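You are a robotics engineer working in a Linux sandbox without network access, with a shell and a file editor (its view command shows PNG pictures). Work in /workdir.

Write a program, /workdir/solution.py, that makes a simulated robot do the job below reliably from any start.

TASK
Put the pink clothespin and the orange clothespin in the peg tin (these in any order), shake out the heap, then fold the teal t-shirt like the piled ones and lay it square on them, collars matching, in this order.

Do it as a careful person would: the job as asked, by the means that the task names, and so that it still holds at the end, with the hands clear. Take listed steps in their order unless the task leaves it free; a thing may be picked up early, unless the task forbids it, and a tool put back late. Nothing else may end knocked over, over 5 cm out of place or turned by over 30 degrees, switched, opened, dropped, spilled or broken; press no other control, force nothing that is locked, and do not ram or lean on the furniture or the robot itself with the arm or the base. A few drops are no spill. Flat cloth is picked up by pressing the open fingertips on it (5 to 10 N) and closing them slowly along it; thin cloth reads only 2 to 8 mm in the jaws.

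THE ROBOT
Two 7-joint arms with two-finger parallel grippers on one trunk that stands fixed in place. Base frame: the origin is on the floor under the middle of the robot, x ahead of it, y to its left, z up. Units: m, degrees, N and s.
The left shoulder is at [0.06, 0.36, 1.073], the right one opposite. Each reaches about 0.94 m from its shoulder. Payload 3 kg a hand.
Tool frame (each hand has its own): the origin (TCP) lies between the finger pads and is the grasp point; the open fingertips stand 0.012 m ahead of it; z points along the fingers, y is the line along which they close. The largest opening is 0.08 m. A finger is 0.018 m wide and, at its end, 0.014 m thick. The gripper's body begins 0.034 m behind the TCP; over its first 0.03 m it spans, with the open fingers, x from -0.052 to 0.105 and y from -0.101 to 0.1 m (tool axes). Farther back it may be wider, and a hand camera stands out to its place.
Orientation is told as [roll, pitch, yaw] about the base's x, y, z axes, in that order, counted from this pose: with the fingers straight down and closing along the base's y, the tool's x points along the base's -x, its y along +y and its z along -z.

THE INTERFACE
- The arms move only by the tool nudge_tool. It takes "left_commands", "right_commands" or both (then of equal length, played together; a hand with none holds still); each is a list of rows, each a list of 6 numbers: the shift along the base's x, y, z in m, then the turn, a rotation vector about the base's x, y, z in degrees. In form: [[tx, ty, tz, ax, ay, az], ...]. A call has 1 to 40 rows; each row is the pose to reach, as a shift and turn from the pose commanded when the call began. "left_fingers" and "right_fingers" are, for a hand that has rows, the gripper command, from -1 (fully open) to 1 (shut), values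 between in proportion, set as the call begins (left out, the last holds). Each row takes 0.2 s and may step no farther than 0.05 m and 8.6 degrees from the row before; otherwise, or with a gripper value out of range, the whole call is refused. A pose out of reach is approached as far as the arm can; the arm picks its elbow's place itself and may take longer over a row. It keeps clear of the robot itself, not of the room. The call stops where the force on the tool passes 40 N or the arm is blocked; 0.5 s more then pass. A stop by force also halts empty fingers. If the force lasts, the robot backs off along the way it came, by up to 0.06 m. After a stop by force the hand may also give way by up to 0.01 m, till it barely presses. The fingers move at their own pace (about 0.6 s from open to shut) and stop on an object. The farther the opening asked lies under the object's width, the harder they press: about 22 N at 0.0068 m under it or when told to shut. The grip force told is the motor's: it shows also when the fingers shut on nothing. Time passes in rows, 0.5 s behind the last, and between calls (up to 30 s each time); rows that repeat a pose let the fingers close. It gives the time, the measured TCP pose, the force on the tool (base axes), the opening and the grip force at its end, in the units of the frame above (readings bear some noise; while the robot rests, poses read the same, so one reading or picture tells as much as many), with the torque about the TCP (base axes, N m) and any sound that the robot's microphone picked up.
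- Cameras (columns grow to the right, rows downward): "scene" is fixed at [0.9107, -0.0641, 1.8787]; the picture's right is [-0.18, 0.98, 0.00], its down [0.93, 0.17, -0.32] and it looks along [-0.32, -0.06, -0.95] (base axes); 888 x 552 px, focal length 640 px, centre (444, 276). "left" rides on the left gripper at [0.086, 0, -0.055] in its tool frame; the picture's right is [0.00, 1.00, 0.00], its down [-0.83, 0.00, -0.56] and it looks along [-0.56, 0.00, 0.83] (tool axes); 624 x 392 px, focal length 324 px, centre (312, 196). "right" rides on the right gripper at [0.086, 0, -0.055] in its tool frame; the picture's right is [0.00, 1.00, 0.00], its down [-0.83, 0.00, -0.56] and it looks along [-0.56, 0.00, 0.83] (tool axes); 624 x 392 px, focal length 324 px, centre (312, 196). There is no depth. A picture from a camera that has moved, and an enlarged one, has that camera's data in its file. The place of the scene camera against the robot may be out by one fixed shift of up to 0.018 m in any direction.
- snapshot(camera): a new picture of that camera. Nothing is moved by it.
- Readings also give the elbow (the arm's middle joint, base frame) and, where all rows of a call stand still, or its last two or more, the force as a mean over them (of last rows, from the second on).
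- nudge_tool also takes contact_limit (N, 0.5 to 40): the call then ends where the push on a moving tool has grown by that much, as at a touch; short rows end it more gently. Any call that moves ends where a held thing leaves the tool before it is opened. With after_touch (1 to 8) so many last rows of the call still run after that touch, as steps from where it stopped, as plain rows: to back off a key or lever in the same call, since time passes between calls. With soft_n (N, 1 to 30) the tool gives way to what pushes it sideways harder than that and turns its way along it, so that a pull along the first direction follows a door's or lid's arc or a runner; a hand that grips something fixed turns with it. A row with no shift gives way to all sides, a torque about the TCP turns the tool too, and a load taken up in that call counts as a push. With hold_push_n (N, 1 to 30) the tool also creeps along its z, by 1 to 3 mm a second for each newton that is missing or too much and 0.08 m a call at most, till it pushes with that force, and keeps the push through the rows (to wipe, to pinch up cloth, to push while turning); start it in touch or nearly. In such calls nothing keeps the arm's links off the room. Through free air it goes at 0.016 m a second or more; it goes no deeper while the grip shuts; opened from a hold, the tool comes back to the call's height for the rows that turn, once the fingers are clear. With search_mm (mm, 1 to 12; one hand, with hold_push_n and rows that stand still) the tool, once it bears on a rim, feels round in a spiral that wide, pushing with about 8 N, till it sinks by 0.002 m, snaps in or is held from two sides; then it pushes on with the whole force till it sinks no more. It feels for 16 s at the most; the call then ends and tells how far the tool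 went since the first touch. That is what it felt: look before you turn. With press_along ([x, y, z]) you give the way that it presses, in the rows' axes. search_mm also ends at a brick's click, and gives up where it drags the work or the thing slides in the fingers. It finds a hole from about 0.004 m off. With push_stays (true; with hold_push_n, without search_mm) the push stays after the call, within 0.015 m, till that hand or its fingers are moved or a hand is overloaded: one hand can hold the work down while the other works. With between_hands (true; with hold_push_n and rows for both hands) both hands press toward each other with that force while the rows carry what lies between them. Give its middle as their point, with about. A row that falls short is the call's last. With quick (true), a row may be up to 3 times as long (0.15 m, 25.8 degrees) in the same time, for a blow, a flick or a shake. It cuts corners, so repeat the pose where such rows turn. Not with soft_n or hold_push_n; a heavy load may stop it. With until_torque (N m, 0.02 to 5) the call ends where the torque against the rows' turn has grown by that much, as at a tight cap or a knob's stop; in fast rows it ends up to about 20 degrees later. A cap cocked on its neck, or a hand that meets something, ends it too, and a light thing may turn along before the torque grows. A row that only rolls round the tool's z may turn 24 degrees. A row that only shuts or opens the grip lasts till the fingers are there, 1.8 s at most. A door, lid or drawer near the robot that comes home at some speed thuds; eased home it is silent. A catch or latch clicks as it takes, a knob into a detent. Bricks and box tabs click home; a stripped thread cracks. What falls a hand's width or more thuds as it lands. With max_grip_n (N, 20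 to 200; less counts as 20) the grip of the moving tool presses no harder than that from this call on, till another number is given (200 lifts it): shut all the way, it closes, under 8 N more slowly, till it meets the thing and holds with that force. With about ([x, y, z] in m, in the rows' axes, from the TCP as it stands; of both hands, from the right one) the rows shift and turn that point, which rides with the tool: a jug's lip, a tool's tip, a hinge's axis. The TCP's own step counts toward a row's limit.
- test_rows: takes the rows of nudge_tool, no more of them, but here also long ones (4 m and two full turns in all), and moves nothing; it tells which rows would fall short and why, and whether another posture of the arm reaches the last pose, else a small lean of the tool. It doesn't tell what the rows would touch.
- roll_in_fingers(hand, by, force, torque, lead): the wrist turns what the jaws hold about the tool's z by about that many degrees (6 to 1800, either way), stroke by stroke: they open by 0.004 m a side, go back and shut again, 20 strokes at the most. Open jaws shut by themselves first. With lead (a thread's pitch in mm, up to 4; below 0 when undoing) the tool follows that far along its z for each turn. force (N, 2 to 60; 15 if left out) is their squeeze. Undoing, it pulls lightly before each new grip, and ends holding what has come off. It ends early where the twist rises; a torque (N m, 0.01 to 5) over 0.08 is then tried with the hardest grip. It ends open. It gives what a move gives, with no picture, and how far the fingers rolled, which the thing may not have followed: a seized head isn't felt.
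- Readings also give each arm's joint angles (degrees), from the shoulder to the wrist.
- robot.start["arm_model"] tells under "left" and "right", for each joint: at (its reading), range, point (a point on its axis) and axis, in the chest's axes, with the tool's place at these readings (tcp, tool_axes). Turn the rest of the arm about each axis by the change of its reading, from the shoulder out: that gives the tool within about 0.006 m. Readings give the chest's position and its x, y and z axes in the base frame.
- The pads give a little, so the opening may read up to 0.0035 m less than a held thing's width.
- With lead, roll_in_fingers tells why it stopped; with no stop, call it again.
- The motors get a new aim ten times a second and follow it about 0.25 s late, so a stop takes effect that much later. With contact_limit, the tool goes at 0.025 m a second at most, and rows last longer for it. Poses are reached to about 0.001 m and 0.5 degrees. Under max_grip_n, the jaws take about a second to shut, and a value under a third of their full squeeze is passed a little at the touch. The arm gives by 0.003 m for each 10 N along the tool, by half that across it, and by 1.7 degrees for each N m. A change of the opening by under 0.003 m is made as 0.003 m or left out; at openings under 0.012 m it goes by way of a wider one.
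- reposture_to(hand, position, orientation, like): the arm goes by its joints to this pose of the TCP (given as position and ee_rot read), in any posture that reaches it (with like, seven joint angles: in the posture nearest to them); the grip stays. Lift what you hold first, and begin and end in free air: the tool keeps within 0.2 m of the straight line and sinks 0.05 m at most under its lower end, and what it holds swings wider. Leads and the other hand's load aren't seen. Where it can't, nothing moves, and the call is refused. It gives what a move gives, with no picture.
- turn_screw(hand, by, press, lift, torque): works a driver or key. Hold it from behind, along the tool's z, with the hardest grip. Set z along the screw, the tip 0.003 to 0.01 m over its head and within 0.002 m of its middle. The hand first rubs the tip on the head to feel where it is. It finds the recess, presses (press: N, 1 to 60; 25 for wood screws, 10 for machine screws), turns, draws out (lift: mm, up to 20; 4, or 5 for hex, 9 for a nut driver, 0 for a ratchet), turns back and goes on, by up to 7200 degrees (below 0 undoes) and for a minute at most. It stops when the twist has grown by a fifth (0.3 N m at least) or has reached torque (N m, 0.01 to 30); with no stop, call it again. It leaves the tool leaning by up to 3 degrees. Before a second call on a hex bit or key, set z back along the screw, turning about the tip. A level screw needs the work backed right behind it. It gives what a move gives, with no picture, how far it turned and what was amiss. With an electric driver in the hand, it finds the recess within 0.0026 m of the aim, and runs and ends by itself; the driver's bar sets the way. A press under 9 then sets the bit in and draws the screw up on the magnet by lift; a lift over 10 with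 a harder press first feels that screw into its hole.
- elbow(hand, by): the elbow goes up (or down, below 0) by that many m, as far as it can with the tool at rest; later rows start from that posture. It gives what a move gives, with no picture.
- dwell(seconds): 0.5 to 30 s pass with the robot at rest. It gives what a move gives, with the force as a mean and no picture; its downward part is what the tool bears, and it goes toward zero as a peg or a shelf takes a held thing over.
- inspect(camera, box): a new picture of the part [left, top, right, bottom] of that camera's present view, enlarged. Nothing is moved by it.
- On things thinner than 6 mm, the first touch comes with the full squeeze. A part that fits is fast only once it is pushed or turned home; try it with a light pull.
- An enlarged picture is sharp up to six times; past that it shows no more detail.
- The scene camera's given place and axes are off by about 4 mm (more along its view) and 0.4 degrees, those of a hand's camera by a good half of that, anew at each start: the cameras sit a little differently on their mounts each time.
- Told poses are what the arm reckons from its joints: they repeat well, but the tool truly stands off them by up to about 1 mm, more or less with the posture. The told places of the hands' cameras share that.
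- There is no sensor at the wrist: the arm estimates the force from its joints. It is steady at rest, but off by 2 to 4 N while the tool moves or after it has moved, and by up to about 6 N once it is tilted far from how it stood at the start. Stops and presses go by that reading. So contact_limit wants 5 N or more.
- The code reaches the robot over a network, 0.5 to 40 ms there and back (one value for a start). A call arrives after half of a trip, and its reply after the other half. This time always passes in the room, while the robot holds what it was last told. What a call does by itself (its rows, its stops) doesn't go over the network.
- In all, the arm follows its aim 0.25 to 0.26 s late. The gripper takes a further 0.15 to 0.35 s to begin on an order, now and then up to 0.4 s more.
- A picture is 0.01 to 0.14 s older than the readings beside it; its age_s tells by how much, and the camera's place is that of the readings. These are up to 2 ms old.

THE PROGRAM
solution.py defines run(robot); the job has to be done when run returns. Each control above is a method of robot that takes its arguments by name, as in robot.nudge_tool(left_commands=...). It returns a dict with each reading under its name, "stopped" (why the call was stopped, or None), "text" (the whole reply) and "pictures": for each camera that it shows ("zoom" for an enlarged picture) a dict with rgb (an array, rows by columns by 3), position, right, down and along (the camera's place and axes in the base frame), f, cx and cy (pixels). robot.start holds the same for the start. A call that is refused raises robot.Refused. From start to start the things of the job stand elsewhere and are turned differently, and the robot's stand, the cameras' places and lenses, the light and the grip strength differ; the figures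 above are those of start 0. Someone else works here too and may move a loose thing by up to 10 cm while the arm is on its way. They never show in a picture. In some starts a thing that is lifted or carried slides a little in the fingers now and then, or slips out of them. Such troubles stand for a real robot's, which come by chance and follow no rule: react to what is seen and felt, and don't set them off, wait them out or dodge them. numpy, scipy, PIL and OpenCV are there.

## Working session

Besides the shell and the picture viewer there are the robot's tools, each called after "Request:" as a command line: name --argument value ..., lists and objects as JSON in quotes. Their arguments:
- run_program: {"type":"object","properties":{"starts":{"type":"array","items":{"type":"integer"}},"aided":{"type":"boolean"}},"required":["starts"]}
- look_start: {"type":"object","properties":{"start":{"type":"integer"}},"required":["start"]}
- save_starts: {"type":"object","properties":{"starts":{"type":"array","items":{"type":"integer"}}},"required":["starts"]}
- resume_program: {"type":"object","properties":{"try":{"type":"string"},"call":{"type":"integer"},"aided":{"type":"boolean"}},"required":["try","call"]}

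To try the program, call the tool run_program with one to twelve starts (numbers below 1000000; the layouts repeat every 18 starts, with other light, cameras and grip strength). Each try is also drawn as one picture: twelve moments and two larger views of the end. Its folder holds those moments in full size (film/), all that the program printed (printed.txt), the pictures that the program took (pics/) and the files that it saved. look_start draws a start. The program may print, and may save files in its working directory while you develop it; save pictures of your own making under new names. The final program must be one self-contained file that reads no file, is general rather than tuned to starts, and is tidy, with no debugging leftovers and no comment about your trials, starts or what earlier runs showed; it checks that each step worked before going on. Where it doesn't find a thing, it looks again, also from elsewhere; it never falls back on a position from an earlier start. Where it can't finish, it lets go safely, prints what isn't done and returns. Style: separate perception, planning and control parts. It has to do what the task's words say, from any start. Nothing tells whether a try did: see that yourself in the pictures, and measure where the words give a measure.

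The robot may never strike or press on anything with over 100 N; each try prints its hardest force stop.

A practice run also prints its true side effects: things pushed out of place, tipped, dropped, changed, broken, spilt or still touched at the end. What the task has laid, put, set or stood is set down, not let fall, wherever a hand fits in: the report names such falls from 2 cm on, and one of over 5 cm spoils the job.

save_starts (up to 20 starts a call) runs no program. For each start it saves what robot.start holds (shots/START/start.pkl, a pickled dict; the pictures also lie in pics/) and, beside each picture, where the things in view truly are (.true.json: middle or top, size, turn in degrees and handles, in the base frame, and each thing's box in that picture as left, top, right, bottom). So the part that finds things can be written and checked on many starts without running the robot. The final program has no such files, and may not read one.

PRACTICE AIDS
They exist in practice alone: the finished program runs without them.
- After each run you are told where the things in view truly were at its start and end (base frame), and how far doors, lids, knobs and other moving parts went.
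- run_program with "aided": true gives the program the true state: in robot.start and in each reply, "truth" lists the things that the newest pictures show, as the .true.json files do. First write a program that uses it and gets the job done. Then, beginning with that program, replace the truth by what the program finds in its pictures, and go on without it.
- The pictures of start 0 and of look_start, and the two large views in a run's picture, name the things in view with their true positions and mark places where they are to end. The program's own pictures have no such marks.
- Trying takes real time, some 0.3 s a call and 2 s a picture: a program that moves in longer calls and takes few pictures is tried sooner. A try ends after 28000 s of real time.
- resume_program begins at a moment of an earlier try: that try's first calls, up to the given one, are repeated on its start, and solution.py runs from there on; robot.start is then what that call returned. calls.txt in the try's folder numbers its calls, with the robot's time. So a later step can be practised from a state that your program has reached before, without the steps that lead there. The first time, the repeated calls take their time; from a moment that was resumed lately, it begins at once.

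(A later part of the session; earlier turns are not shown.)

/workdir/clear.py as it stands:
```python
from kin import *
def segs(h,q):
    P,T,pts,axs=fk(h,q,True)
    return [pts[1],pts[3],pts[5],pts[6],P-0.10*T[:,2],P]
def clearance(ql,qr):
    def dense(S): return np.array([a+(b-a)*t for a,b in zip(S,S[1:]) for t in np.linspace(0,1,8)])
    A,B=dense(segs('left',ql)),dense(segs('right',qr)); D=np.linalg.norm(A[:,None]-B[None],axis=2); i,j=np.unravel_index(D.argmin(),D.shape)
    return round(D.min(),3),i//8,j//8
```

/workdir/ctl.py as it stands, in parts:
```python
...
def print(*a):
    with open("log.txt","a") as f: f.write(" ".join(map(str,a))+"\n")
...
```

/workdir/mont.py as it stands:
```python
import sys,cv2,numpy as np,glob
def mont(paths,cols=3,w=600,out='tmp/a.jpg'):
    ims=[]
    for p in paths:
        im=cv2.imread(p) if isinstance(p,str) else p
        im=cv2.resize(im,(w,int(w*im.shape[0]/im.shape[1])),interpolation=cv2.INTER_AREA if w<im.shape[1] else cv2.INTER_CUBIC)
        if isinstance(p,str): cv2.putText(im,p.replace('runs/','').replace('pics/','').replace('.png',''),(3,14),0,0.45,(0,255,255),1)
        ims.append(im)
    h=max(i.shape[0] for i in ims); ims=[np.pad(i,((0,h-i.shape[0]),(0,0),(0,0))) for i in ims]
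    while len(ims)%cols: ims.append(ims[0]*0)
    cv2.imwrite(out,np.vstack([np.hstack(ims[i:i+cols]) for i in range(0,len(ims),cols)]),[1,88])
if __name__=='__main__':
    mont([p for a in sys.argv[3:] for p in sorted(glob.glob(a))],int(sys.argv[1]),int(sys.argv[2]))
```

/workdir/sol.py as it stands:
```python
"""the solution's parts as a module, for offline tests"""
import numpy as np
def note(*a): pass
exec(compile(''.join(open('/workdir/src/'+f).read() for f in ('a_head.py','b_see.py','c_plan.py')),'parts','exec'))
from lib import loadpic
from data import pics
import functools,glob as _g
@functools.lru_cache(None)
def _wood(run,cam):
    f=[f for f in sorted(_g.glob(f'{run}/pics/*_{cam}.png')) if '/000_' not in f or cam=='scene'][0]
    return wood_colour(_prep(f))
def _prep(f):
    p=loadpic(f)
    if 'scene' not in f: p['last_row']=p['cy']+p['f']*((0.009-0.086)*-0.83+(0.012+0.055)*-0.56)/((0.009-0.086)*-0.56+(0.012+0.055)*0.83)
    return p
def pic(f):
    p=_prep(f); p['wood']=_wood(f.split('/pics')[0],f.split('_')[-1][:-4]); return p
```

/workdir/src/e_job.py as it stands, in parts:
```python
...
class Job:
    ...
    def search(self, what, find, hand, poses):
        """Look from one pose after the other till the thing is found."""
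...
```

```bash
cd /workdir && cat st.py lg.py notes.py mock2.py; ls
```

```text
import sys,glob
from data import pics
from lib import *
from mont import mont
# usage: st.py run_prefix caller_regex camera z x0,x1,y0,y1 res cols [index list]
import re
def select(pre,rx,cam,idx=None):
    for run in sorted(glob.glob(f'runs/{pre}'),key=lambda r:(r.split('_')[0],int(re.findall(r'\d+',r)[-1]))):
        try: got=[(f,c,t) for f,c,t in pics(run) if re.search(rx,c) and cam in f]
        except Exception as e: print(run,e); continue
        if idx is not None: got=[got[i] for i in idx if -len(got)<=i<len(got)]
        yield from got
if __name__=='__main__':
    pre,rx,cam=sys.argv[1:4]; idx=[int(i) for i in sys.argv[8].split(',')] if len(sys.argv)>8 else None
    ims=[]
    for f,c,t in select(pre,rx,cam,idx):
        if sys.argv[4]=='raw':
            im=cv2.imread(f)
            if sys.argv[5]!='-':
                l,tp,r,b=map(int,sys.argv[5].split(',')); im=im[tp:b,l:r].copy()
            w=int(sys.argv[6]); im=cv2.resize(im,(w,w*im.shape[0]//im.shape[1]),interpolation=cv2.INTER_AREA if w<im.shape[1] else cv2.INTER_CUBIC)
        else:
            z=float(sys.argv[4]); x0,x1,y0,y1=map(float,sys.argv[5].split(',')); res=float(sys.argv[6])
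            im=grid(ortho(loadpic(f),z,(x0,x1),(y0,y1),res),(x0,x1),(y0,y1),res)[:,:,::-1].copy()
        cv2.putText(im,f.replace('runs/','').replace('pics/','').replace('.png',''),(30,im.shape[0]-8),0,0.42,(0,255,255),1); ims.append(im)
    mont(ims,int(sys.argv[7]),ims[0].shape[1])
import sys,re,json
names=[a[1:] for a in sys.argv[1:] if a.startswith('+')]
for d in [a for a in sys.argv[1:] if not a.startswith('+')]:
    L=open(d+'/log.txt').read().split('\n'); print('==',d); out=[]; last={}; rt=0
    for i,l in enumerate(L):
        m=re.match(r'#(\d+) \[(.*?)s rt(\d+)\] (\S+).*? stop=(.*)',l)
        if m:
            g=[re.search(r'gap (\S+)',L[i+k]).group(1) for k in (1,2)]; rt=m.group(3)
            st='' if m.group(5)=='None' else ' !!'+m.group(5)[:90]
            key=(round(float(g[0])*1000),round(float(g[1])*1000))
            if key!=last.get('g') or st: out.append(f"{m.group(1)} {m.group(2)}s {m.group(4)} {key[0]}/{key[1]}{st}")
            last['g']=key
        elif ' PIC ' in l:
            for t in json.loads(l[l.index('['):]):
                if any(n in t['name'] for n in names):
                    v=(t.get('centre') or t.get('top'),t.get('yaw'))
                    if v!=last.get(t['name']): out.append(f"<{l.split()[0]} {t['name'][:6]} {v}>")
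                    last[t['name']]=v
        elif l and not l.startswith('    '): out.append('\n  '+l+'\n')
    print('; '.join(out),'rt',rt)
"""notes and force stops only"""
import sys,re
keys=sys.argv[1]
for d in sys.argv[2:]:
    L=open(d+'/log.txt').read().split('\n'); out=[]
    for i,l in enumerate(L):
        if re.match(keys,l): out.append(l)
        elif l.startswith('#') and ('limit at 40' in l or 'left the tool' in l or 'blocked' in l): out.append('!'+l.split()[0]+' '+l.split()[3]+(' 40N' if 'limit' in l else ' lost' if 'left the' in l else ' blocked')+re.search(r'\((\w)',l[l.index('stop='):]).group(1))
    print(d[5:],'; '.join(out))
"""kinematic dry run with faked perception: prints rows out of reach, joint jumps, and arm clearances"""
import sys,types,numpy as np,pickle,os,traceback
from kin import *
from ctl import R0
from clear import clearance
class Refused(Exception): pass
def who():
    f=sys._getframe(2); w=[]
    while f and len(w)<2:
        if f.f_code.co_filename=='solution.py' and f.f_code.co_name not in('move','travel','stay','set_gap','call','reposture'): w.append(f"{f.f_code.co_name}:{f.f_lineno}")
        f=f.f_back
    return ' '.join(w)
def stack():
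    f=sys._getframe(1); w=[]
    while f: w.append(f.f_code.co_name); f=f.f_back
    return w
class Mock:
    Refused=Refused
    def __init__(s,n):
        s.start=pickle.load(open(f'/workdir/shots/{n}/start.pkl','rb')); s.t=0; s.n=0
        s.q={h:np.array(s.start[h+'_joint angles'],float) for h in ('left','right')}
        s.cmd={h:fk(h,s.q[h]) for h in s.q}; s.gap={h:0.08 for h in s.q}; s.F={h:[0,0,0] for h in s.q}; s.stop=None; s.marks={}
    def reply(s):
        d=dict(s.start); d.update(time=s.t,stopped=s.stop,truth=[]); s.stop=None
        for h in s.q:
            P,T=fk(h,s.q[h]); d[h+'_position']=P.round(4).tolist(); d[h+'_ee_rot']=Rot.from_matrix(T@R0).as_euler("xyz",degrees=True).round(2).tolist(); d[h+'_joint angles']=s.q[h].round().tolist(); d[h+'_finger_gap']=s.gap[h]; d[h+'_wrist_force']=s.F[h]
        return d
    def snapshot(s,camera): return s.reply()
    def reposture_to(s,hand,position,orientation,like=None):
        R=rpy(*orientation); q,e,a=ik(hand,position,R,like if like is not None else s.q[hand],200)
        if e>0.002: print('reposture fails',hand,position,who())
        s.q[hand]=q; s.cmd[hand]=(np.array(position,float),R); s.t+=4; print('  repost',hand,q.round(),clearance(s.q['left'],s.q['right'])); return s.reply()
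    def dwell(s,seconds): s.t+=seconds; return s.reply()
    def nudge_tool(s,quick=False,**a):
        k=3 if quick else 1; s.n+=1; H=[h for h in s.q if h+'_commands' in a]; st=stack()
        for w in st:
            if w in STEPS: s.marks.setdefault(w,round(s.t))
        rows={h:np.array(a[h+'_commands']) for h in H}; n=len(rows[H[0]]); assert 1<=n<=40
        base=dict(s.cmd); prev={h:np.zeros(6) for h in H}; worst={h:0 for h in H}; dq={h:0 for h in H}; cl=(9,)
        for h in H:
            s.F[h]=[0,0,0]
            if h+'_fingers' in a: s.gap[h]=max(0.012 if 'pick_pin' in st else 0.0065,(1-a[h+'_fingers'])*0.04)
        if 'stretch' in st:
            d=np.linalg.norm(base['left'][0]-base['right'][0]); want=0.76 if 'lay_diagonal' in st else 0.56 if 'shake_out' in st else d+0.01
            for h in H: rows[h]=rows[h]*(want-d)/2/np.linalg.norm(rows[h][-1,:3])
            s.stop='contact'
        for i in range(n):
            for h in H:
                r=rows[h][i]; p0,Ra=base[h]
                assert np.linalg.norm(r[:3]-prev[h][:3])<=0.05*k+1e-9
                assert (Rot.from_rotvec(r[3:],degrees=True)*Rot.from_rotvec(prev[h][3:],degrees=True).inv()).magnitude()<=np.radians(8.6*k)
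                prev[h]=r; p=p0+r[:3]
                if 'hold_push_n' in a and 'between_hands' not in a:
                    s.F[h]=(-8*Ra[:,2]).tolist()
                    if n>1: p=p+0.014*Ra[:,2]
                s.cmd[h]=(p,Rot.from_rotvec(r[3:],degrees=True).as_matrix()@Ra)
                q,e,an=ik(h,*s.cmd[h],s.q[h]); dq[h]=max(dq[h],np.abs(q-s.q[h]).max()); s.q[h]=q; worst[h]=max(worst[h],e,an/1000)
            cl=min(cl,clearance(s.q['left'],s.q['right']))
        for h in H:
            if worst[h]>0.002 or dq[h]>25*(1.6 if quick else 1) or VERB: print('call',s.n,who(),h,'short %.3f'%worst[h],'dq %.0f'%dq[h],s.cmd[h][0].round(3),s.q[h].round())
        if cl[0]<0.19: print('   clearance',who(),cl)
        s.t+=0.5+0.2*n; return s.reply()
VERB='-v' in sys.argv
STEPS='put_pins_in_tin slide_pile take_lobe take_tail lay_diagonal take_shoulder shake_out take_waist lay_doubled take_fold_end take_collar_end lay_on_pile'.split()
n=int(sys.argv[1]); m=Mock(n); os.chdir('/workdir/tmp'); open('log.txt','w')
G={}; exec(compile(open('/workdir/solution.py').read(),'solution.py','exec'),G)
Place,Box,GRID=G['Place'],G['Box'],G['GRID']; A=np.array
S=dict(pin=0,pile=0)
def rect(x0,x1,y0,y1): return (GRID[...,0]>x0)&(GRID[...,0]<x1)&(GRID[...,1]>y0)&(GRID[...,1]<y1)
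def dot(x,y,r): return np.linalg.norm(GRID-[x,y],axis=-1)<r
G['wood_colour']=lambda p:(0,0)
G['find_footprint']=lambda ps: dot(0.73,-0.005,0.11)|(dot(0.665,-0.10,0.03) if n in(0,1,3,7,9) else dot(0.79,0.08,0.03))
G['find_tin']=lambda p:Box(A([0.65,0.31]),80.,0.135,0.11)
def npick(): return S['pin']
G['pins_in']=lambda p,t:{c:A([0.65,0.33]) for c in ('pink','orange')[:S['pin']//2]}
def find_pin(p,c,h):
    if S['pin']%2: return Box(A([0.6,0.16]),0.,0.076,0.02)
    return Box(A([0.65,-0.58] if c=='pink' else [0.86,-0.55]),10.,0.076,0.02)
G['find_pin']=find_pin
lp=G['Job'].lay_pin
def lay_pin(*a): lp(*a); S['pin']+=1
G['Job'].lay_pin=lay_pin
def pile_now():
    return S.get('at') or Place(A([0.76,-0.38]),3.)
sp=G['Job'].slide_pile
def slide_pile(j,goal): sp(j,goal); S['at']=goal
G['Job'].slide_pile=slide_pile
def find_pile(p,*a): q=pile_now(); return Box(q.centre,q.angle,0.372,0.286)
G['find_pile']=G['find_stack']=find_pile
G['Job'].locate_pile.__defaults__=(find_pile,); G['Job'].bring_pile.__defaults__=G['Job'].bring_pile.__defaults__[:-1]+(find_pile,)
def shirt_mask(p,*a):
    st=stack()
    return (rect(0.64,0.68,-0.08,0.2) if 'take_tail' in st else rect(0.57,0.92,-0.37,0.075) if 'take_fold_end' in st else rect(0.525,0.98,-0.48,0.2)),np.ones(GRID.shape[:2],bool)
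G['shirt_mask']=shirt_mask
G['fit_outline']=lambda *a,**k:(Place(A([0.72,0.187]),131.) if 'take_shoulder' in stack() else Place(A([0.76,0.14]),86.) if 'take_waist' in stack() else Place(A([0.795,-0.15]),1.),0.002)
G['run'](m); print('time',m.t,m.marks); os.system('grep -A30 Traceback log.txt')
b.sh
chain.py
clear.py
common.py
crop.py
ctl.py
data.py
exp.py
exp_fold.py
exp_swing.py
exp_t.py
fin.py
kin.py
lg.py
lib.py
mock.py
mock2.py
mont.py
notes.py
old
opt.py
pics
runs
see.py
shots
sol.py
solution.py
src
st.py
start0
t.py
t2.py
t_cross.py
t_end.py
t_gap.py
t_neck.py
t_sl.py
t_tab.py
t_w.py
tmp
tv.py
```

```bash
cd /workdir && cat t_end.py; python3 t_end.py '025_*'; python3 notes.py 'VARIANT|ENDGAP' runs/025_* | cut -c1-220; grep -m3 -n "teal" runs/025_start5/log.txt | tail -1 | cut -c1-1500
```

```text
from sol import *
from st import select
from lib import ortho,grid
from mont import mont
import sys,re,json,cv2
ims=[]
for f,c,t in select(sys.argv[1],'take_collar_end','right',[0]):
    T=[v for k,v in t.items() if 'teal' in k][0]; X=(0.45,0.92); Y=(-0.37,0.15); r=0.0013
    im=grid(ortho(pic(f),0.757,X,Y,r),X,Y,r)[:,:,::-1].copy()
    px=lambda p:(int((Y[1]-p[1])/r),int((X[1]-p[0])/r))
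    K=T['own_corners']; cv2.line(im,px(K[0]),px(K[1]),(0,0,255),1)
    L=open(f.split('/pics')[0]+'/log.txt').read().split('\n'); i=[k for k,l in enumerate(L) if l.startswith('ENDGAP')]
    if i:
        i=i[0]; p=[json.loads(re.search(r'\[.*?\]',L[i-k]).group(0)) for k in (2,1)]
        for q in p: cv2.circle(im,px(q),6,(255,0,255),2)
        cv2.putText(im,f[9:16]+' '+L[i][6:],(30,im.shape[0]-8),0,0.5,(0,255,255),1)
    ims.append(im)
mont(ims,5,ims[0].shape[1])
025_start0 VARIANT {'swing': 0, 'span': 0.235, 'shifts': [(0.1, 0.1), (0.12, 0.06), (0.16, 0.09), (0.06, 0.06)]}; !#56 pick_pin:741 40Nr; !#139 pinch:822 40Nr; ENDGAP 0.0051 0.3321 -0.1414
025_start1 VARIANT {'swing': 1, 'span': 0.235, 'shifts': [(0.1, 0.1), (0.12, 0.06), (0.16, 0.09), (0.06, 0.06)]}
025_start13 VARIANT {'swing': 1, 'span': 0.235, 'shifts': [(0.06, 0.06), (0.1, 0.1), (0.12, 0.06), (0.16, 0.09)]}; ENDGAP 0.0038 0.3218 -0.1519
025_start14 VARIANT {'swing': 0, 'span': 0.255, 'shifts': [(0.06, 0.06), (0.1, 0.1), (0.12, 0.06), (0.16, 0.09)]}; ENDGAP 0.0046 0.3251 -0.1229
025_start17 VARIANT {'swing': 1, 'span': 0.255, 'shifts': [(0.06, 0.06), (0.1, 0.1), (0.12, 0.06), (0.16, 0.09)]}; ENDGAP 0.0032 0.336 -0.128
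025_start2 VARIANT {'swing': 0, 'span': 0.255, 'shifts': [(0.1, 0.1), (0.12, 0.06), (0.16, 0.09), (0.06, 0.06)]}; ENDGAP 0.0042 0.3089 -0.1435
025_start3 VARIANT {'swing': 1, 'span': 0.255, 'shifts': [(0.12, 0.06), (0.16, 0.09), (0.06, 0.06), (0.1, 0.1)]}; ENDGAP 0.0034 0.3249 -0.1541; !#159 lay_on_pile:981 40Nr
025_start4 VARIANT {'swing': 0, 'span': 0.235, 'shifts': [(0.12, 0.06), (0.16, 0.09), (0.06, 0.06), (0.1, 0.1)]}; !#147 pinch:822 40Nr; ENDGAP 0.0038 0.3392 -0.1612
025_start5 VARIANT {'swing': 1, 'span': 0.235, 'shifts': [(0.12, 0.06), (0.16, 0.09), (0.06, 0.06), (0.1, 0.1)]}; ENDGAP 0.0069 0.3223 -0.1325
025_start7 VARIANT {'swing': 0, 'span': 0.255, 'shifts': [(0.16, 0.09), (0.06, 0.06), (0.1, 0.1), (0.12, 0.06)]}; !#106 pinch:822 40Nr; ENDGAP 0.0055 0.3217 -0.1732
025_start8 VARIANT {'swing': 1, 'span': 0.255, 'shifts': [(0.16, 0.09), (0.06, 0.06), (0.1, 0.1), (0.12, 0.06)]}; !#47 pass_pin_over:774 lostr; ENDGAP 0.0036 0.3246 -0.151
025_start9 VARIANT {'swing': 0, 'span': 0.235, 'shifts': [(0.16, 0.09), (0.06, 0.06), (0.1, 0.1), (0.12, 0.06)]}; ENDGAP 0.0039 0.3309 -0.1421; !#190 slide_pile:795 40Nr
7:#4 PIC right look:637 [{"name": "pink clothespin", "centre": [0.664, -0.587, 0.758], "yaw": -85.0}, {"name": "peg tin inside", "top": [0.679, 0.298, 0.754], "yaw": -84.0}, {"name": "orange clothespin", "centre": [0.772, -0.595, 0.758], "yaw": -84.0}, {"name": "teal t-shirt", "centre": [0.736, -0.025, 0.791], "corners": [[0.811, 0.104, 0.759], [0.633, 0.046, 0.759], [0.671, -0.11, 0.808], [0.836, -0.089, 0.758]], "top_z": 0.881, "own_corners": [[0.831, -0.012, 0.759], [0.728, -0.047, 0.751], [0.822, 0.082, 0.758], [0.811, -0.089, 0.751]], "lies_open": 0.12, "neck": [0.63, 0.009, 0.754]}]
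```

```bash
cd /workdir && cat runs/025_start5/printed.txt | head -20; cat runs/025_start5/calls.txt | cut -c1-110 | awk 'NR%6==0' | head -50; python3 - <<'E'
import json,glob
f=sorted(glob.glob('shots/0/*.true.json')+glob.glob('shots/0/pics/*.true.json'))
print(f)
for t in json.load(open(f[0])) if isinstance(json.load(open(f[0])),list) else [json.load(open(f[0]))]:
    print(json.dumps(t)[:2500])
E
```

```text
{'swing': 1, 'span': 0.235, 'shifts': [(0.12, 0.06), (0.16, 0.09), (0.06, 0.06), (0.1, 0.1)]}
6 2.9 s snapshot
12 7.5 s snapshot
18 16.5 s nudge_tool
24 24.1 s snapshot
30 28.3 s snapshot
36 36.7 s nudge_tool
42 44.6 s nudge_tool
48 49.9 s snapshot
54 59.7 s nudge_tool
60 67.5 s snapshot
66 72.3 s snapshot
72 82.1 s nudge_tool
78 90.0 s nudge_tool
84 98.2 s nudge_tool
90 112.1 s nudge_tool
96 120.7 s snapshot
102 129.9 s nudge_tool
108 147.5 s snapshot
114 169.0 s nudge_tool
120 179.0 s nudge_tool
126 197.1 s nudge_tool
132 201.8 s snapshot
138 216.4 s nudge_tool
144 234.1 s nudge_tool
150 243.4 s nudge_tool
156 255.9 s nudge_tool
162 265.8 s nudge_tool
168 280.6 s snapshot
174 295.7 s nudge_tool
180 304.6 s snapshot
186 314.4 s nudge_tool
192 321.6 s snapshot
198 335.2 s nudge_tool
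['shots/0/pics/000_left.true.json', 'shots/0/pics/000_right.true.json', 'shots/0/pics/000_scene.true.json']
{"time_s": 0.0, "things": [{"name": "pink clothespin", "centre": [0.677, -0.593, 0.758], "size": [0.018, 0.076, 0.016], "yaw": -98.0, "tilt": 0, "foot_top_z": [0.75, 0.766]}, {"name": "peg tin inside", "top": [0.658, 0.321, 0.754], "size": [0.124, 0.104], "yaw": -101.0}, {"name": "orange clothespin", "centre": [0.78, -0.57, 0.758], "size": [0.018, 0.076, 0.016], "yaw": -90.0, "tilt": 0, "foot_top_z": [0.75, 0.766]}, {"name": "teal t-shirt", "centre": [0.724, 0.005, 0.791], "corners": [[0.789, 0.09, 0.808], [0.624, 0.069, 0.758], [0.649, -0.124, 0.759], [0.827, -0.066, 0.759]], "top_z": 0.881, "own_corners": [[0.629, -0.008, 0.759], [0.732, 0.027, 0.751], [0.638, -0.102, 0.758], [0.649, 0.069, 0.751]], "lies_open": 0.12, "neck": [0.83, -0.029, 0.754], "box": [152, 146, 312, 297]}, {"name": "folded beige t-shirt", "centre": [0.765, -0.399, 0.779], "size": [0.286, 0.372, 0.02], "yaw": -87.0, "tilt": 0, "foot_top_z": [0.77, 0.789], "box": [0, 125, 114, 300]}]}
```

View /workdir/tmp/a.jpg

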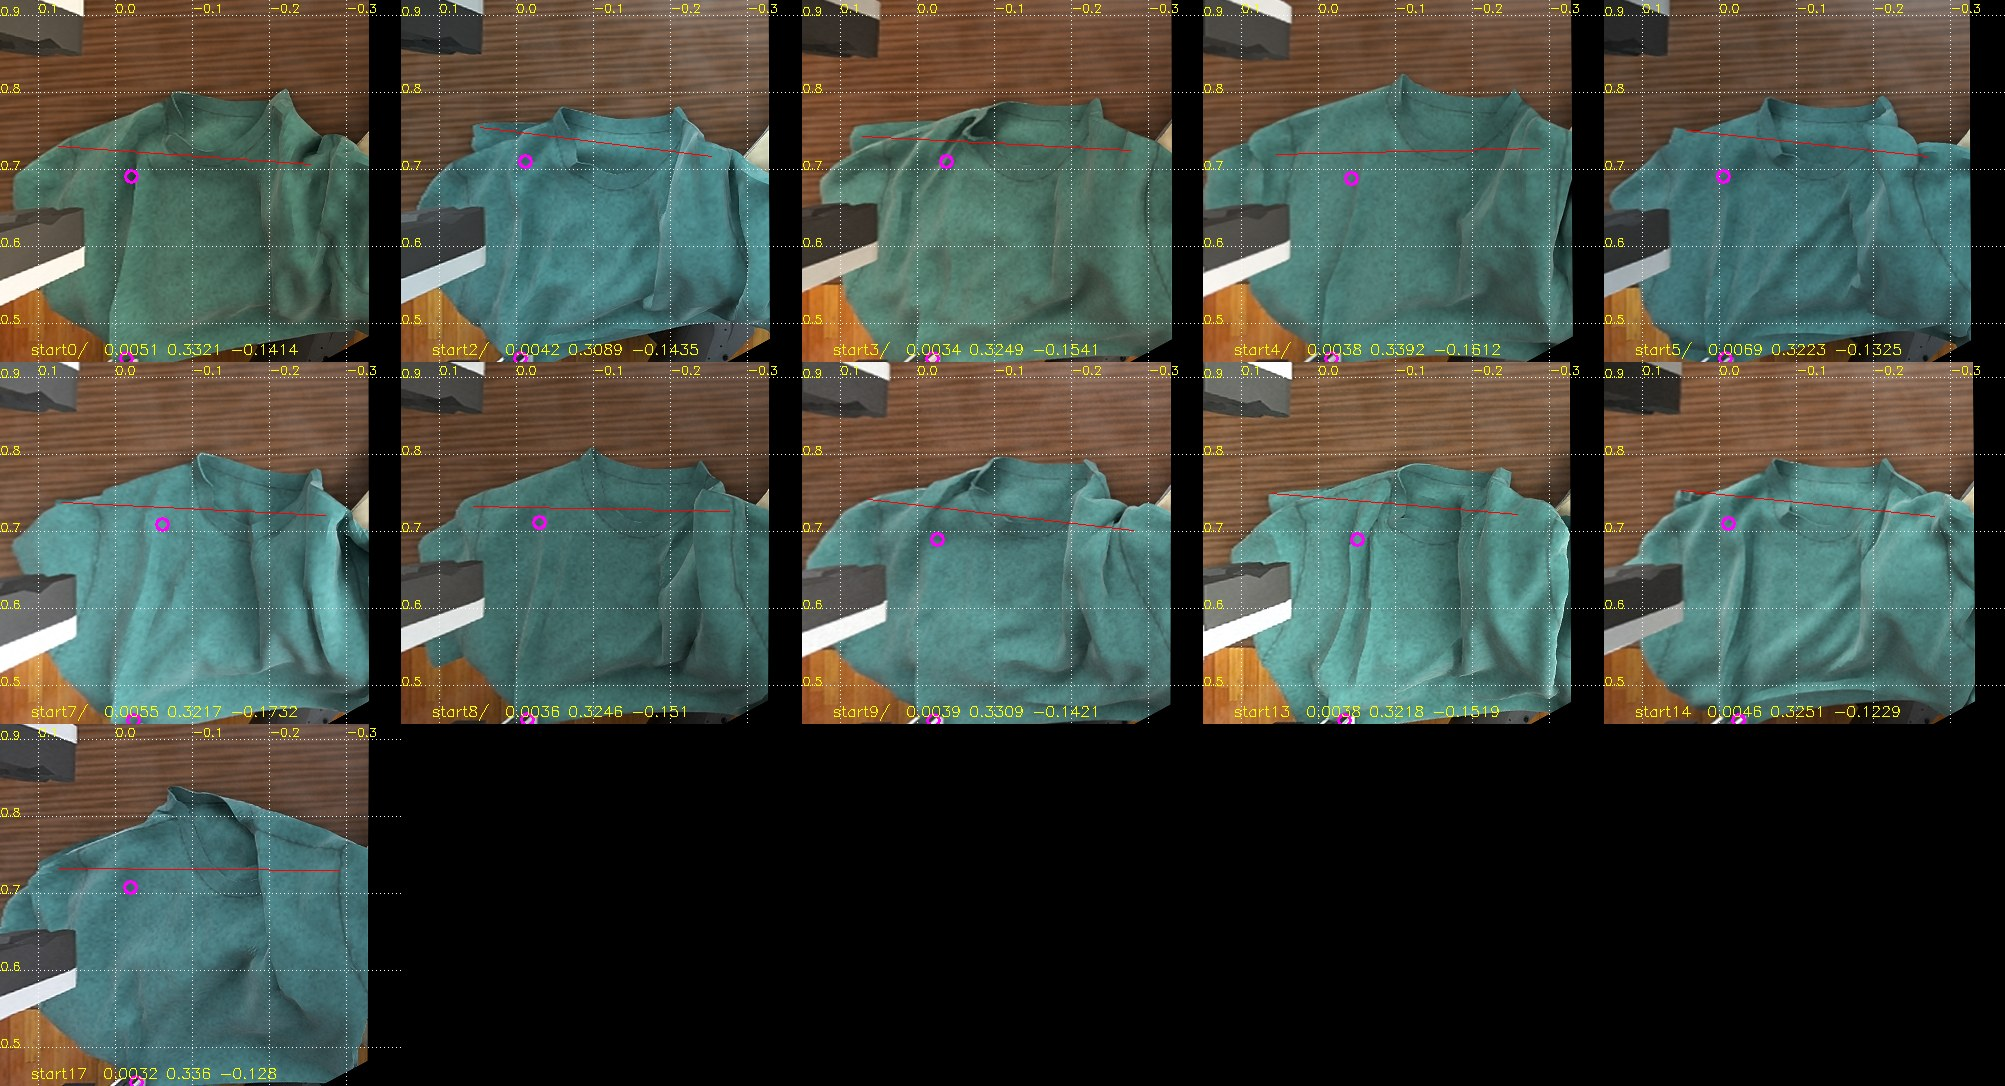

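```bash
cd /workdir && python3 - <<'E'
import re
for s in (5,14,0):
    seen={}
    for l in open(f'runs/025_start{s}/log.txt'):
        m=re.match(r'#(\d+) \[(.*?)s rt(\d+)\] (\w+):\d+ ?(\w*)',l)
        if m:
            for w in (m.group(4),m.group(5)):
                if w in 'put_pins_in_tin slide_pile take_lobe take_tail lay_diagonal take_shoulder shake_out take_waist lay_doubled take_fold_end take_collar_end lay_on_pile'.split(): seen.setdefault(w,(m.group(1),m.group(2),int(m.group(3))//60))
            last=(m.group(2),int(m.group(3))//60)
    print(s,seen,last)
E
grep -n -A2 "take_fold_end\|take_collar_end" runs/025_start5/log.txt | grep -v PIC | cut -c1-200 | tail -60
```

```text
5 {'put_pins_in_tin': ('17', '15.2', 0), 'slide_pile': ('83', '97.1', 3), 'take_lobe': ('100', '126.1', 6), 'take_tail': ('107', '147.5', 12), 'lay_diagonal': ('112', '162.1', 16), 'take_shoulder': ('117', '174.6', 19), 'shake_out': ('122', '187.7', 22), 'take_waist': ('130', '201.7', 25), 'lay_doubled': ('144', '234.1', 34), 'take_fold_end': ('150', '243.4', 38), 'take_collar_end': ('160', '262.5', 43), 'lay_on_pile': ('165', '277.9', 49)} ('335.2', 66)
14 {'put_pins_in_tin': ('17', '17.4', 0), 'slide_pile': ('119', '140.4', 5), 'take_lobe': ('143', '179.8', 9), 'take_tail': ('149', '199.2', 15), 'lay_diagonal': ('154', '209.5', 18), 'take_shoulder': ('159', '222.6', 23), 'shake_out': ('164', '235.7', 27), 'take_waist': ('172', '249.8', 31), 'lay_doubled': ('184', '279.9', 40), 'take_fold_end': ('190', '290.8', 43), 'take_collar_end': ('200', '309.4', 48), 'lay_on_pile': ('205', '321.5', 54)} ('385.4', 74)
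0 {'put_pins_in_tin': ('17', '14.7', 0), 'slide_pile': ('98', '121.3', 4), 'take_lobe': ('129', '171.1', 6), 'take_tail': ('135', '189.5', 11), 'lay_diagonal': ('141', '199.3', 14), 'take_shoulder': ('146', '210.9', 17), 'shake_out': ('152', '225.9', 21), 'take_waist': ('160', '239.9', 24), 'lay_doubled': ('173', '271.8', 31), 'take_fold_end': ('179', '281.9', 38), 'take_collar_end': ('189', '297.2', 42), 'lay_on_pile': ('194', '312.3', 46)} ('394.6', 69)
395:#150 [243.4s rt2316] let_go:830 take_fold_end:953 stop=None
396-     l [0.5716, 0.0707, 0.772] [17.8, -3.0, -110.6] F [-0.3, -1.5, 1.1] gap 0.0345 q [25.8, 35.1, 1.3, 127.6, -14.3, -0.7, -69.0]
397-     r [0.5725, -0.299, 0.8161] [-11.5, -2.2, 87.4] F [3.2, -1.2, 0.8] gap 0.0039 q [-10.7, 21.7, 13.2, 139.8, -25.3, 8.1, -61.3]
398:#151 [244.5s rt2331] let_go:831 take_fold_end:953 stop=None
399-     l [0.5712, 0.0727, 0.8681] [17.7, -3.0, -110.5] F [-0.4, 0.6, 1.0] gap 0.0345 q [21.4, 20.7, 6.7, 131.8, -9.3, 9.8, -73.8]
400-     r [0.5726, -0.2986, 0.816] [-11.4, -2.2, 87.4] F [1.4, -0.6, 0.9] gap 0.0039 q [-10.7, 21.7, 13.3, 139.8, -25.3, 8.1, -61.4]
401:#152 [246.3s rt2355] look_from:647 take_fold_end:954 stop=None
402-     l [0.5285, -0.0193, 1.1169] [0.2, -0.1, -0.3] F [-0.6, 0.9, -0.4] gap 0.0345 q [42.6, 8.1, -3.8, 101.5, 0.3, 70.6, 38.4]
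403-     r [0.5724, -0.2992, 0.8161] [-11.5, -2.2, 87.4] F [1.6, 0.6, 0.8] gap 0.0039 q [-10.7, 21.7, 13.2, 139.9, -25.3, 8.1, -61.3]
--
406:#154 [248.4s rt2384] pinch:818 take_fold_end:960 stop=None
407-     l [0.5827, -0.0083, 0.7795] [0.2, 0.0, -0.4] F [-1.2, -0.4, 1.3] gap 0.0396 q [37.6, 40.8, -2.5, 105.2, 2.5, 34.1, 33.3]
408-     r [0.5723, -0.2991, 0.8162] [-11.5, -2.2, 87.4] F [0.9, 0.9, 1.6] gap 0.0039 q [-10.7, 21.7, 13.2, 139.9, -25.3, 8.1, -61.3]
--
412:#156 [255.9s rt2508] pinch:822 take_fold_end:960 stop=None
413-     l [0.5833, -0.0095, 0.7661] [-0.2, -0.5, -0.4] F [1.2, -1.2, 8.2] gap 0.0042 q [37.5, 42.5, -2.3, 104.9, 2.6, 32.2, 33.2]
414-     r [0.5722, -0.2991, 0.8161] [-11.4, -2.2, 87.4] F [1.2, 1.3, 1.9] gap 0.0039 q [-10.7, 21.7, 13.2, 139.9, -25.3, 8.1, -61.3]
415:#157 [257.2s rt2536] take_fold_end:962 run:1018 stop=None
416-     l [0.454, -0.0089, 0.773] [-0.1, -0.4, -0.4] F [0.2, -0.2, 0.2] gap 0.0033 q [45.3, 30.1, -1.9, 127.9, 2.1, 21.7, 41.4]
417-     r [0.4438, -0.2984, 0.8152] [-11.4, -2.2, 87.3] F [3.2, 1.5, 0.1] gap 0.0036 q [5.3, 9.9, -4.5, 161.7, -35.9, -3.8, -50.1]
418:#158 [258.8s rt2558] let_go:830 take_fold_end:964 stop=None
419-     l [0.4543, -0.0087, 0.7731] [0.0, -0.1, -0.4] F [-1.0, -0.4, 0.8] gap 0.003 q [45.1, 30.2, -1.8, 127.7, 2.2, 22.1, 41.2]
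420-     r [0.4436, -0.2985, 0.8157] [-11.3, -2.2, 87.4] F [1.5, 0.0, 1.0] gap 0.0396 q [4.6, 9.8, -3.8, 161.7, -35.7, -3.6, -50.3]
421:#159 [260.2s rt2576] let_go:831 take_fold_end:964 stop=None
422-     l [0.4544, -0.0081, 0.7731] [0.0, -0.1, -0.4] F [-0.7, 0.3, 0.0] gap 0.003 q [45.1, 30.2, -1.8, 127.7, 2.2, 22.1, 41.2]
423-     r [0.443, -0.2983, 0.9157] [-11.6, -1.9, 87.4] F [1.6, 0.0, -0.2] gap 0.0396 q [-10.2, -14.6, 23.3, 165.1, 15.3, 17.2, -88.4]
424:#160 [262.5s rt2606] take_collar_end:970 run:1019 stop=None
425-     l [0.4541, -0.0082, 0.7732] [0.0, -0.1, -0.4] F [-1.4, 0.1, -0.7] gap 0.003 q [45.1, 30.2, -1.8, 127.7, 2.2, 22.0, 41.2]
426-     r [0.7498, -0.2591, 1.0298] [0.2, -0.2, 90.2] F [-0.7, 0.9, -0.9] gap 0.0396 q [-8.4, 30.2, 21.3, 84.1, -11.2, 68.0, -75.7]
--
429:#162 [265.8s rt2648] pinch:818 take_collar_end:973 stop=None
430-     l [0.4537, -0.0086, 0.7734] [0.0, -0.1, -0.4] F [-1.5, 0.3, -0.7] gap 0.003 q [45.1, 30.2, -1.8, 127.7, 2.2, 22.1, 41.2]
431-     r [0.6896, -0.0052, 0.7833] [0.3, 0.1, -179.7] F [0.4, -0.3, 1.3] gap 0.0396 q [5.9, 58.7, 31.3, 79.6, -35.0, 51.5, -133.3]
--
435:#164 [273.2s rt2805] pinch:822 take_collar_end:973 stop=None
436-     l [0.4538, -0.0085, 0.7733] [0.0, -0.1, -0.4] F [-1.1, 0.4, -0.7] gap 0.003 q [45.1, 30.2, -1.8, 127.7, 2.2, 22.0, 41.2]
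437-     r [0.6902, -0.0048, 0.7672] [0.1, 0.2, -179.7] F [0.4, -0.6, 7.6] gap 0.0069 q [6.4, 60.5, 30.7, 78.7, -35.4, 50.4, -133.3]
```

```bash
cd /workdir && sed -n 429,438p runs/025_start5/log.txt | cut -c1-200; grep -A2 "pinch:822\|press:" runs/025_start14/log.txt | grep "^#" | cut -c1-100 | tail -16; cat src/x2.py | head -30
```

```text
#162 [265.8s rt2648] pinch:818 take_collar_end:973 stop=None
     l [0.4537, -0.0086, 0.7734] [0.0, -0.1, -0.4] F [-1.5, 0.3, -0.7] gap 0.003 q [45.1, 30.2, -1.8, 127.7, 2.2, 22.1, 41.2]
     r [0.6896, -0.0052, 0.7833] [0.3, 0.1, -179.7] F [0.4, -0.3, 1.3] gap 0.0396 q [5.9, 58.7, 31.3, 79.6, -35.0, 51.5, -133.3]
#163 [267.7s rt2675] press:579 pinch:820 stop=None
     l [0.4538, -0.0085, 0.7733] [0.0, -0.1, -0.4] F [-1.2, 0.4, -0.8] gap 0.003 q [45.1, 30.2, -1.8, 127.7, 2.2, 22.0, 41.2]
     r [0.6896, -0.0055, 0.7667] [0.2, 0.3, -179.8] F [-1.1, -0.8, 5.9] gap 0.0396 q [6.3, 60.4, 30.6, 78.9, -35.6, 50.2, -133.1]
#164 [273.2s rt2805] pinch:822 take_collar_end:973 stop=None
     l [0.4538, -0.0085, 0.7733] [0.0, -0.1, -0.4] F [-1.1, 0.4, -0.7] gap 0.003 q [45.1, 30.2, -1.8, 127.7, 2.2, 22.0, 41.2]
     r [0.6902, -0.0048, 0.7672] [0.1, 0.2, -179.7] F [0.4, -0.6, 7.6] gap 0.0069 q [6.4, 60.5, 30.7, 78.7, -35.4, 50.4, -133.3]
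ENDGAP 0.0069 0.3223 -0.1325
#145 [184.2s rt644] press:579 pinch:820 stop=None
#146 [189.7s rt763] pinch:822 take_lobe:851 stop=None
#152 [203.2s rt1017] press:579 pinch:820 stop=None
#153 [205.4s rt1055] pinch:822 take_tail:865 stop=None
#162 [227.1s rt1484] press:579 pinch:820 stop=None
#163 [232.6s rt1595] pinch:822 take_shoulder:886 stop=None
#179 [261.6s rt1993] press:579 pinch:820 stop=None
#180 [267.1s rt2209] pinch:822 take_waist:919 stop=None
#182 [270.4s rt2292] press:579 pinch:820 stop=None
#183 [275.9s rt2376] pinch:822 take_waist:920 stop=None
#195 [297.7s rt2693] press:579 pinch:820 stop=None
#196 [303.2s rt2786] pinch:822 take_fold_end:960 stop=None
#203 [314.5s rt3074] press:579 pinch:820 stop=None
#204 [317.2s rt3156] pinch:822 take_collar_end:973 stop=None

SLIDES=[(12,12,None),(15,12,None),(12,22,None),(9,16,None),(12,16,0.0),(12,16,0.002)]
def run(robot):
    note('CLOCK',_time.strftime('%H:%M:%S'))
    job = Job(robot)
    heap = job.locate_heap()
    job.locate_pile((0.76, -0.38))
    job.put_pins_in_tin(heap)
    home = job.locate_pile(job.pile.centre)
    for c in range(2):
        for goal in (TURNING_SPOT,TURNED_PILE,home):
            job.slide_pile(goal); p=job.locate_pile(goal.centre)
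            b,g=robot.thing('beige'),robot.thing('grey')
            note('PILE',goal.local(p.centre),p.angle-goal.angle,b and g and (np.round(np.subtract(b['centre'],g['centre'])[:2],3).tolist(),b['yaw']-g['yaw']))
    note('CLOCK',_time.strftime('%H:%M:%S'))
def variant(n):
    k=[0,1,2,3,4,5,7,8,9,13,14,17].index(n)%4
    return {'in':[(13,18),(11,18),(5,6),(5,6)][k],'most':[13,14,20,20][k],'height':[0.022,0.020,0.020,0.020][k],'lift':[0.005,0.012,0.005,0.0][k]}
```

```bash
cd /workdir && python3 - <<'E'
import re,glob
for run in sorted(glob.glob('runs/025_*')):
    L=open(run+'/log.txt').read().split('\n'); t0=0; out=[]
    for i,l in enumerate(L):
        m=re.match(r'#(\d+) \[(.*?)s rt(\d+)\] (\w+):(\d+) ?(\w*).*stop=(.*)',l)
        if m:
            t=float(m.group(2))
            if m.group(4)=='pinch' and m.group(5)=='822':
                g=[[float(re.search(r'gap ([\d.]+)',L[i+k-j]).group(1))*1000 for j in (3,0)] for k in (1,2)]
                g=max(g,key=lambda a:a[0]-a[1])
                out.append(f"{m.group(6)[5:9]} {g[0]:.0f}>{g[1]:.1f} {t-t0:.1f}s"+('!' if m.group(7)!='None' else ''))
            t0=t
    print(run[9:],'; '.join(out))
E
grep -rl "fingers" runs/00[2-9]*/printed.txt | head; grep -h -i "slow" runs/*/printed.txt | sort | uniq -c | head
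```

```text
start0 lobe 44>4.2 1.8s; tail 55>4.8 0.9s!; tail 4>3.8 0.7s; shou 40>2.9 5.5s; wais 40>2.9 5.5s; wais 40>5.1 5.5s; fold 40>3.5 1.7s; coll 40>5.1 5.5s
start1 
start13 lobe 45>7.6 5.6s; tail 55>5.9 5.5s; shou 40>3.8 5.5s; wais 40>2.5 5.5s; wais 40>3.8 5.5s; fold 40>3.0 5.5s; coll 40>3.8 5.5s
start14 lobe 44>6.2 5.5s; tail 55>4.3 2.2s; shou 40>3.0 5.5s; wais 40>2.7 5.5s; wais 40>3.2 5.5s; fold 40>3.8 5.5s; coll 40>4.6 2.7s
start17 lobe 44>4.3 2.1s; tail 55>3.7 3.3s; shou 40>3.0 5.5s; wais 40>2.7 5.5s; wais 40>2.7 5.6s; fold 40>3.5 5.5s; coll 40>3.2 5.5s
start2 lobe 45>4.6 1.5s; tail 55>3.8 1.7s; shou 40>3.8 5.5s; wais 40>3.4 5.5s; wais 40>3.4 2.4s; fold 40>3.8 3.0s; coll 40>4.2 5.5s
start3 lobe 45>4.2 3.2s; tail 55>7.6 5.5s; shou 40>3.4 5.5s; wais 41>2.7 5.6s; wais 40>3.4 5.6s; fold 40>3.4 5.5s; coll 40>3.4 2.1s
start4 lobe 45>4.9 2.9s; tail 56>5.3 1.0s!; tail 5>4.2 1.3s; shou 40>2.7 5.6s; wais 40>3.8 5.5s; wais 40>4.2 5.5s; fold 40>2.7 5.5s; coll 40>3.8 5.5s
start5 lobe 45>8.4 5.5s; tail 55>8.7 5.5s; shou 40>3.0 5.5s; wais 40>2.7 5.5s; wais 40>3.9 2.9s; fold 39>4.2 5.5s; coll 40>6.9 5.5s
start7 lobe 45>4.7 2.8s; tail 55>23.8 1.0s!; tail 24>5.0 1.4s; shou 40>4.0 5.6s; wais 40>2.2 2.5s; wais 40>3.7 2.4s; fold 40>6.5 5.5s; coll 40>5.5 5.5s
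start8 lobe 45>6.6 5.6s; tail 55>4.3 1.6s; shou 40>3.7 5.5s; wais 40>3.6 5.6s; wais 40>4.3 5.5s; fold 40>2.7 5.6s; coll 40>3.6 5.6s
start9 lobe 45>4.5 2.5s; tail 55>5.9 2.1s; shou 40>4.2 5.5s; wais 40>2.8 5.5s; wais 40>3.9 2.1s; fold 40>3.9 5.6s; coll 41>3.9 2.1s
```

```bash
cd /workdir && for s in 5 14 2; do grep -A2 "take_waist:919\|take_waist:920\|pinch:820" runs/025_start$s/log.txt | grep -v "^--" | cut -c1-120 | sed -n '10,27p' | grep -v "     r"; echo; done; grep -A2 "take_fold_end:96[02]" runs/025_start{2,3,9,14}/log.txt | grep " l \[" | cut -c1-130
```

```text
#120 [179.0s rt1228] press:579 pinch:820 stop=None
     l [0.6592, -0.0154, 0.7648] [-0.2, -0.1, -52.5] F [-0.9, -1.0, 6.9] gap 0.0396 q [47.8, 54.6, -19.3, 84.8, 23.0, 44
#136 [211.5s rt1556] pinch:818 take_waist:919 stop=None
     l [0.5444, -0.2101, 0.7797] [0.2, -24.1, -22.0] F [-0.2, 0.3, 1.4] gap 0.0405 q [57.3, 52.4, -8.9, 91.3, -18.6, 16.
#137 [214.5s rt1595] press:579 pinch:820 stop=None
     l [0.5493, -0.212, 0.7671] [0.3, -24.2, -22.0] F [-0.3, -0.8, 3.4] gap 0.0396 q [57.0, 54.7, -8.9, 89.1, -18.5, 16.
#138 [216.4s rt1622] press:579 pinch:820 stop=None
     l [0.5508, -0.2131, 0.7668] [0.3, -24.3, -22.0] F [-2.5, 0.5, 8.4] gap 0.0399 q [56.9, 55.0, -8.9, 88.6, -18.4, 16.
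#139 [221.9s rt1699] pinch:822 take_waist:919 stop=None
     l [0.5512, -0.2128, 0.7671] [-0.2, -24.0, -21.9] F [-0.1, -0.3, 8.7] gap 0.0027 q [56.4, 54.8, -8.3, 88.7, -18.2, 1
#140 [223.2s rt1720] pinch:818 take_waist:920 stop=None
     l [0.551, -0.2127, 0.7671] [-0.2, -24.0, -21.9] F [-0.7, -0.3, 8.4] gap 0.0027 q [56.4, 54.8, -8.3, 88.7, -18.2, 16

#178 [259.7s rt1918] pinch:818 take_waist:919 stop=None
     l [0.5443, -0.1832, 0.779] [0.1, -24.0, -22.1] F [-0.8, -0.9, 0.8] gap 0.0397 q [58.4, 49.8, -11.4, 97.4, -15.2, 13
#179 [261.6s rt1993] press:579 pinch:820 stop=None
     l [0.5504, -0.1862, 0.7666] [0.2, -24.1, -22.1] F [-1.8, 1.4, 7.1] gap 0.0397 q [57.8, 52.3, -11.1, 94.8, -14.9, 12
#180 [267.1s rt2209] pinch:822 take_waist:919 stop=None
     l [0.5519, -0.1864, 0.7668] [-0.1, -24.2, -22.1] F [-0.3, 2.1, 8.1] gap 0.0027 q [57.6, 52.4, -11.0, 94.7, -14.9, 1
#181 [268.5s rt2257] pinch:818 take_waist:920 stop=None
     l [0.552, -0.1863, 0.7668] [-0.1, -24.3, -22.1] F [-0.6, 1.9, 7.9] gap 0.0027 q [57.6, 52.4, -11.0, 94.7, -14.9, 12
#182 [270.4s rt2292] press:579 pinch:820 stop=None
     l [0.5519, -0.1863, 0.7668] [0.0, -24.3, -22.1] F [-0.1, 1.7, 7.3] gap 0.0027 q [57.6, 52.5, -11.0, 94.6, -14.9, 12
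#183 [275.9s rt2376] pinch:822 take_waist:920 stop=None
     l [0.5519, -0.1863, 0.7668] [0.0, -24.3, -22.1] F [0.0, 1.3, 7.4] gap 0.0027 q [57.6, 52.5, -11.0, 94.6, -14.9, 12.

#134 [201.2s rt1342] press:579 pinch:820 stop=None
     l [0.6873, -0.0189, 0.7647] [0.0, -0.2, -53.8] F [-1.4, 0.3, 7.3] gap 0.0399 q [46.4, 59.3, -20.5, 76.2, 23.8, 48.5
#150 [233.1s rt1712] pinch:818 take_waist:919 stop=None
     l [0.5447, -0.1858, 0.7791] [-0.2, -24.0, -21.7] F [1.5, -1.3, -0.2] gap 0.0395 q [59.0, 50.2, -11.8, 96.9, -13.6, 
#151 [235.0s rt1747] press:579 pinch:820 stop=None
     l [0.5508, -0.1895, 0.7672] [-0.2, -24.1, -21.7] F [-3.1, -0.2, 5.6] gap 0.0395 q [58.3, 52.7, -11.5, 94.2, -13.4, 
#152 [240.5s rt1861] pinch:822 take_waist:919 stop=None
     l [0.5524, -0.191, 0.7672] [-0.2, -24.2, -21.9] F [0.0, -0.6, 9.1] gap 0.0034 q [58.2, 53.0, -11.3, 93.7, -13.4, 13
#153 [241.8s rt1910] pinch:818 take_waist:920 stop=None
     l [0.5525, -0.1911, 0.7672] [-0.2, -24.2, -21.9] F [0.5, -1.0, 9.3] gap 0.0034 q [58.2, 53.0, -11.3, 93.7, -13.4, 1
#154 [243.7s rt1986] press:579 pinch:820 stop=None
     l [0.5524, -0.191, 0.7672] [-0.2, -24.3, -21.8] F [0.8, -1.7, 9.1] gap 0.0034 q [58.2, 53.0, -11.3, 93.7, -13.4, 13

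runs/025_start2/log.txt-     l [0.5852, -0.0056, 0.7832] [-0.1, 0.1, 0.1] F [-0.9, -0.8, 0.9] gap 0.0399 q [33.1, 40.3, 1.8, 105.4
runs/025_start2/log.txt-     l [0.5859, -0.0062, 0.7664] [-0.2, -0.3, -0.1] F [0.2, -0.8, 8.9] gap 0.0038 q [33.3, 42.5, 1.6, 104.
runs/025_start2/log.txt-     l [0.454, -0.0051, 0.7726] [0.0, 0.1, -0.1] F [0.9, -1.3, 1.1] gap 0.0038 q [40.6, 30.0, 2.0, 128.1, 
runs/025_start3/log.txt-     l [0.5831, -0.0201, 0.7824] [0.1, 0.0, -0.1] F [0.1, 0.2, 1.1] gap 0.0407 q [43.1, 41.6, -7.4, 103.4,
runs/025_start3/log.txt-     l [0.5843, -0.0209, 0.765] [0.1, -0.3, 0.1] F [0.7, 0.6, 7.8] gap 0.0034 q [43.0, 43.9, -7.1, 102.6, 
runs/025_start3/log.txt-     l [0.4542, -0.0198, 0.7731] [0.1, -0.3, 0.1] F [-1.1, 0.9, 0.5] gap 0.003 q [51.5, 31.1, -6.7, 126.1,
runs/025_start9/log.txt-     l [0.5787, -0.0205, 0.7772] [0.5, -0.1, 0.1] F [0.7, 1.7, 0.5] gap 0.0398 q [49.6, 42.6, -13.8, 103.8
runs/025_start9/log.txt-     l [0.5798, -0.022, 0.7642] [0.3, -0.2, 0.0] F [2.0, -1.3, 7.7] gap 0.0039 q [49.1, 44.4, -13.1, 102.9
runs/025_start9/log.txt-     l [0.4541, -0.0195, 0.7721] [0.3, -0.3, 0.1] F [1.9, -0.6, -1.5] gap 0.0034 q [58.2, 32.0, -12.5, 125
runs/025_start14/log.txt-     l [0.5794, -0.0246, 0.7773] [0.3, 0.1, -0.1] F [-0.4, 0.2, -0.3] gap 0.0397 q [35.7, 41.9, 0.9, 103.
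runs/025_start14/log.txt-     l [0.5798, -0.026, 0.7663] [0.0, -0.1, -0.1] F [-0.6, -1.0, 8.0] gap 0.0038 q [35.6, 43.4, 1.0, 102.
runs/025_start14/log.txt-     l [0.4533, -0.0241, 0.7726] [0.1, 0.0, 0.0] F [0.0, -1.3, -0.6] gap 0.0035 q [42.8, 31.3, 1.3, 125.4
```

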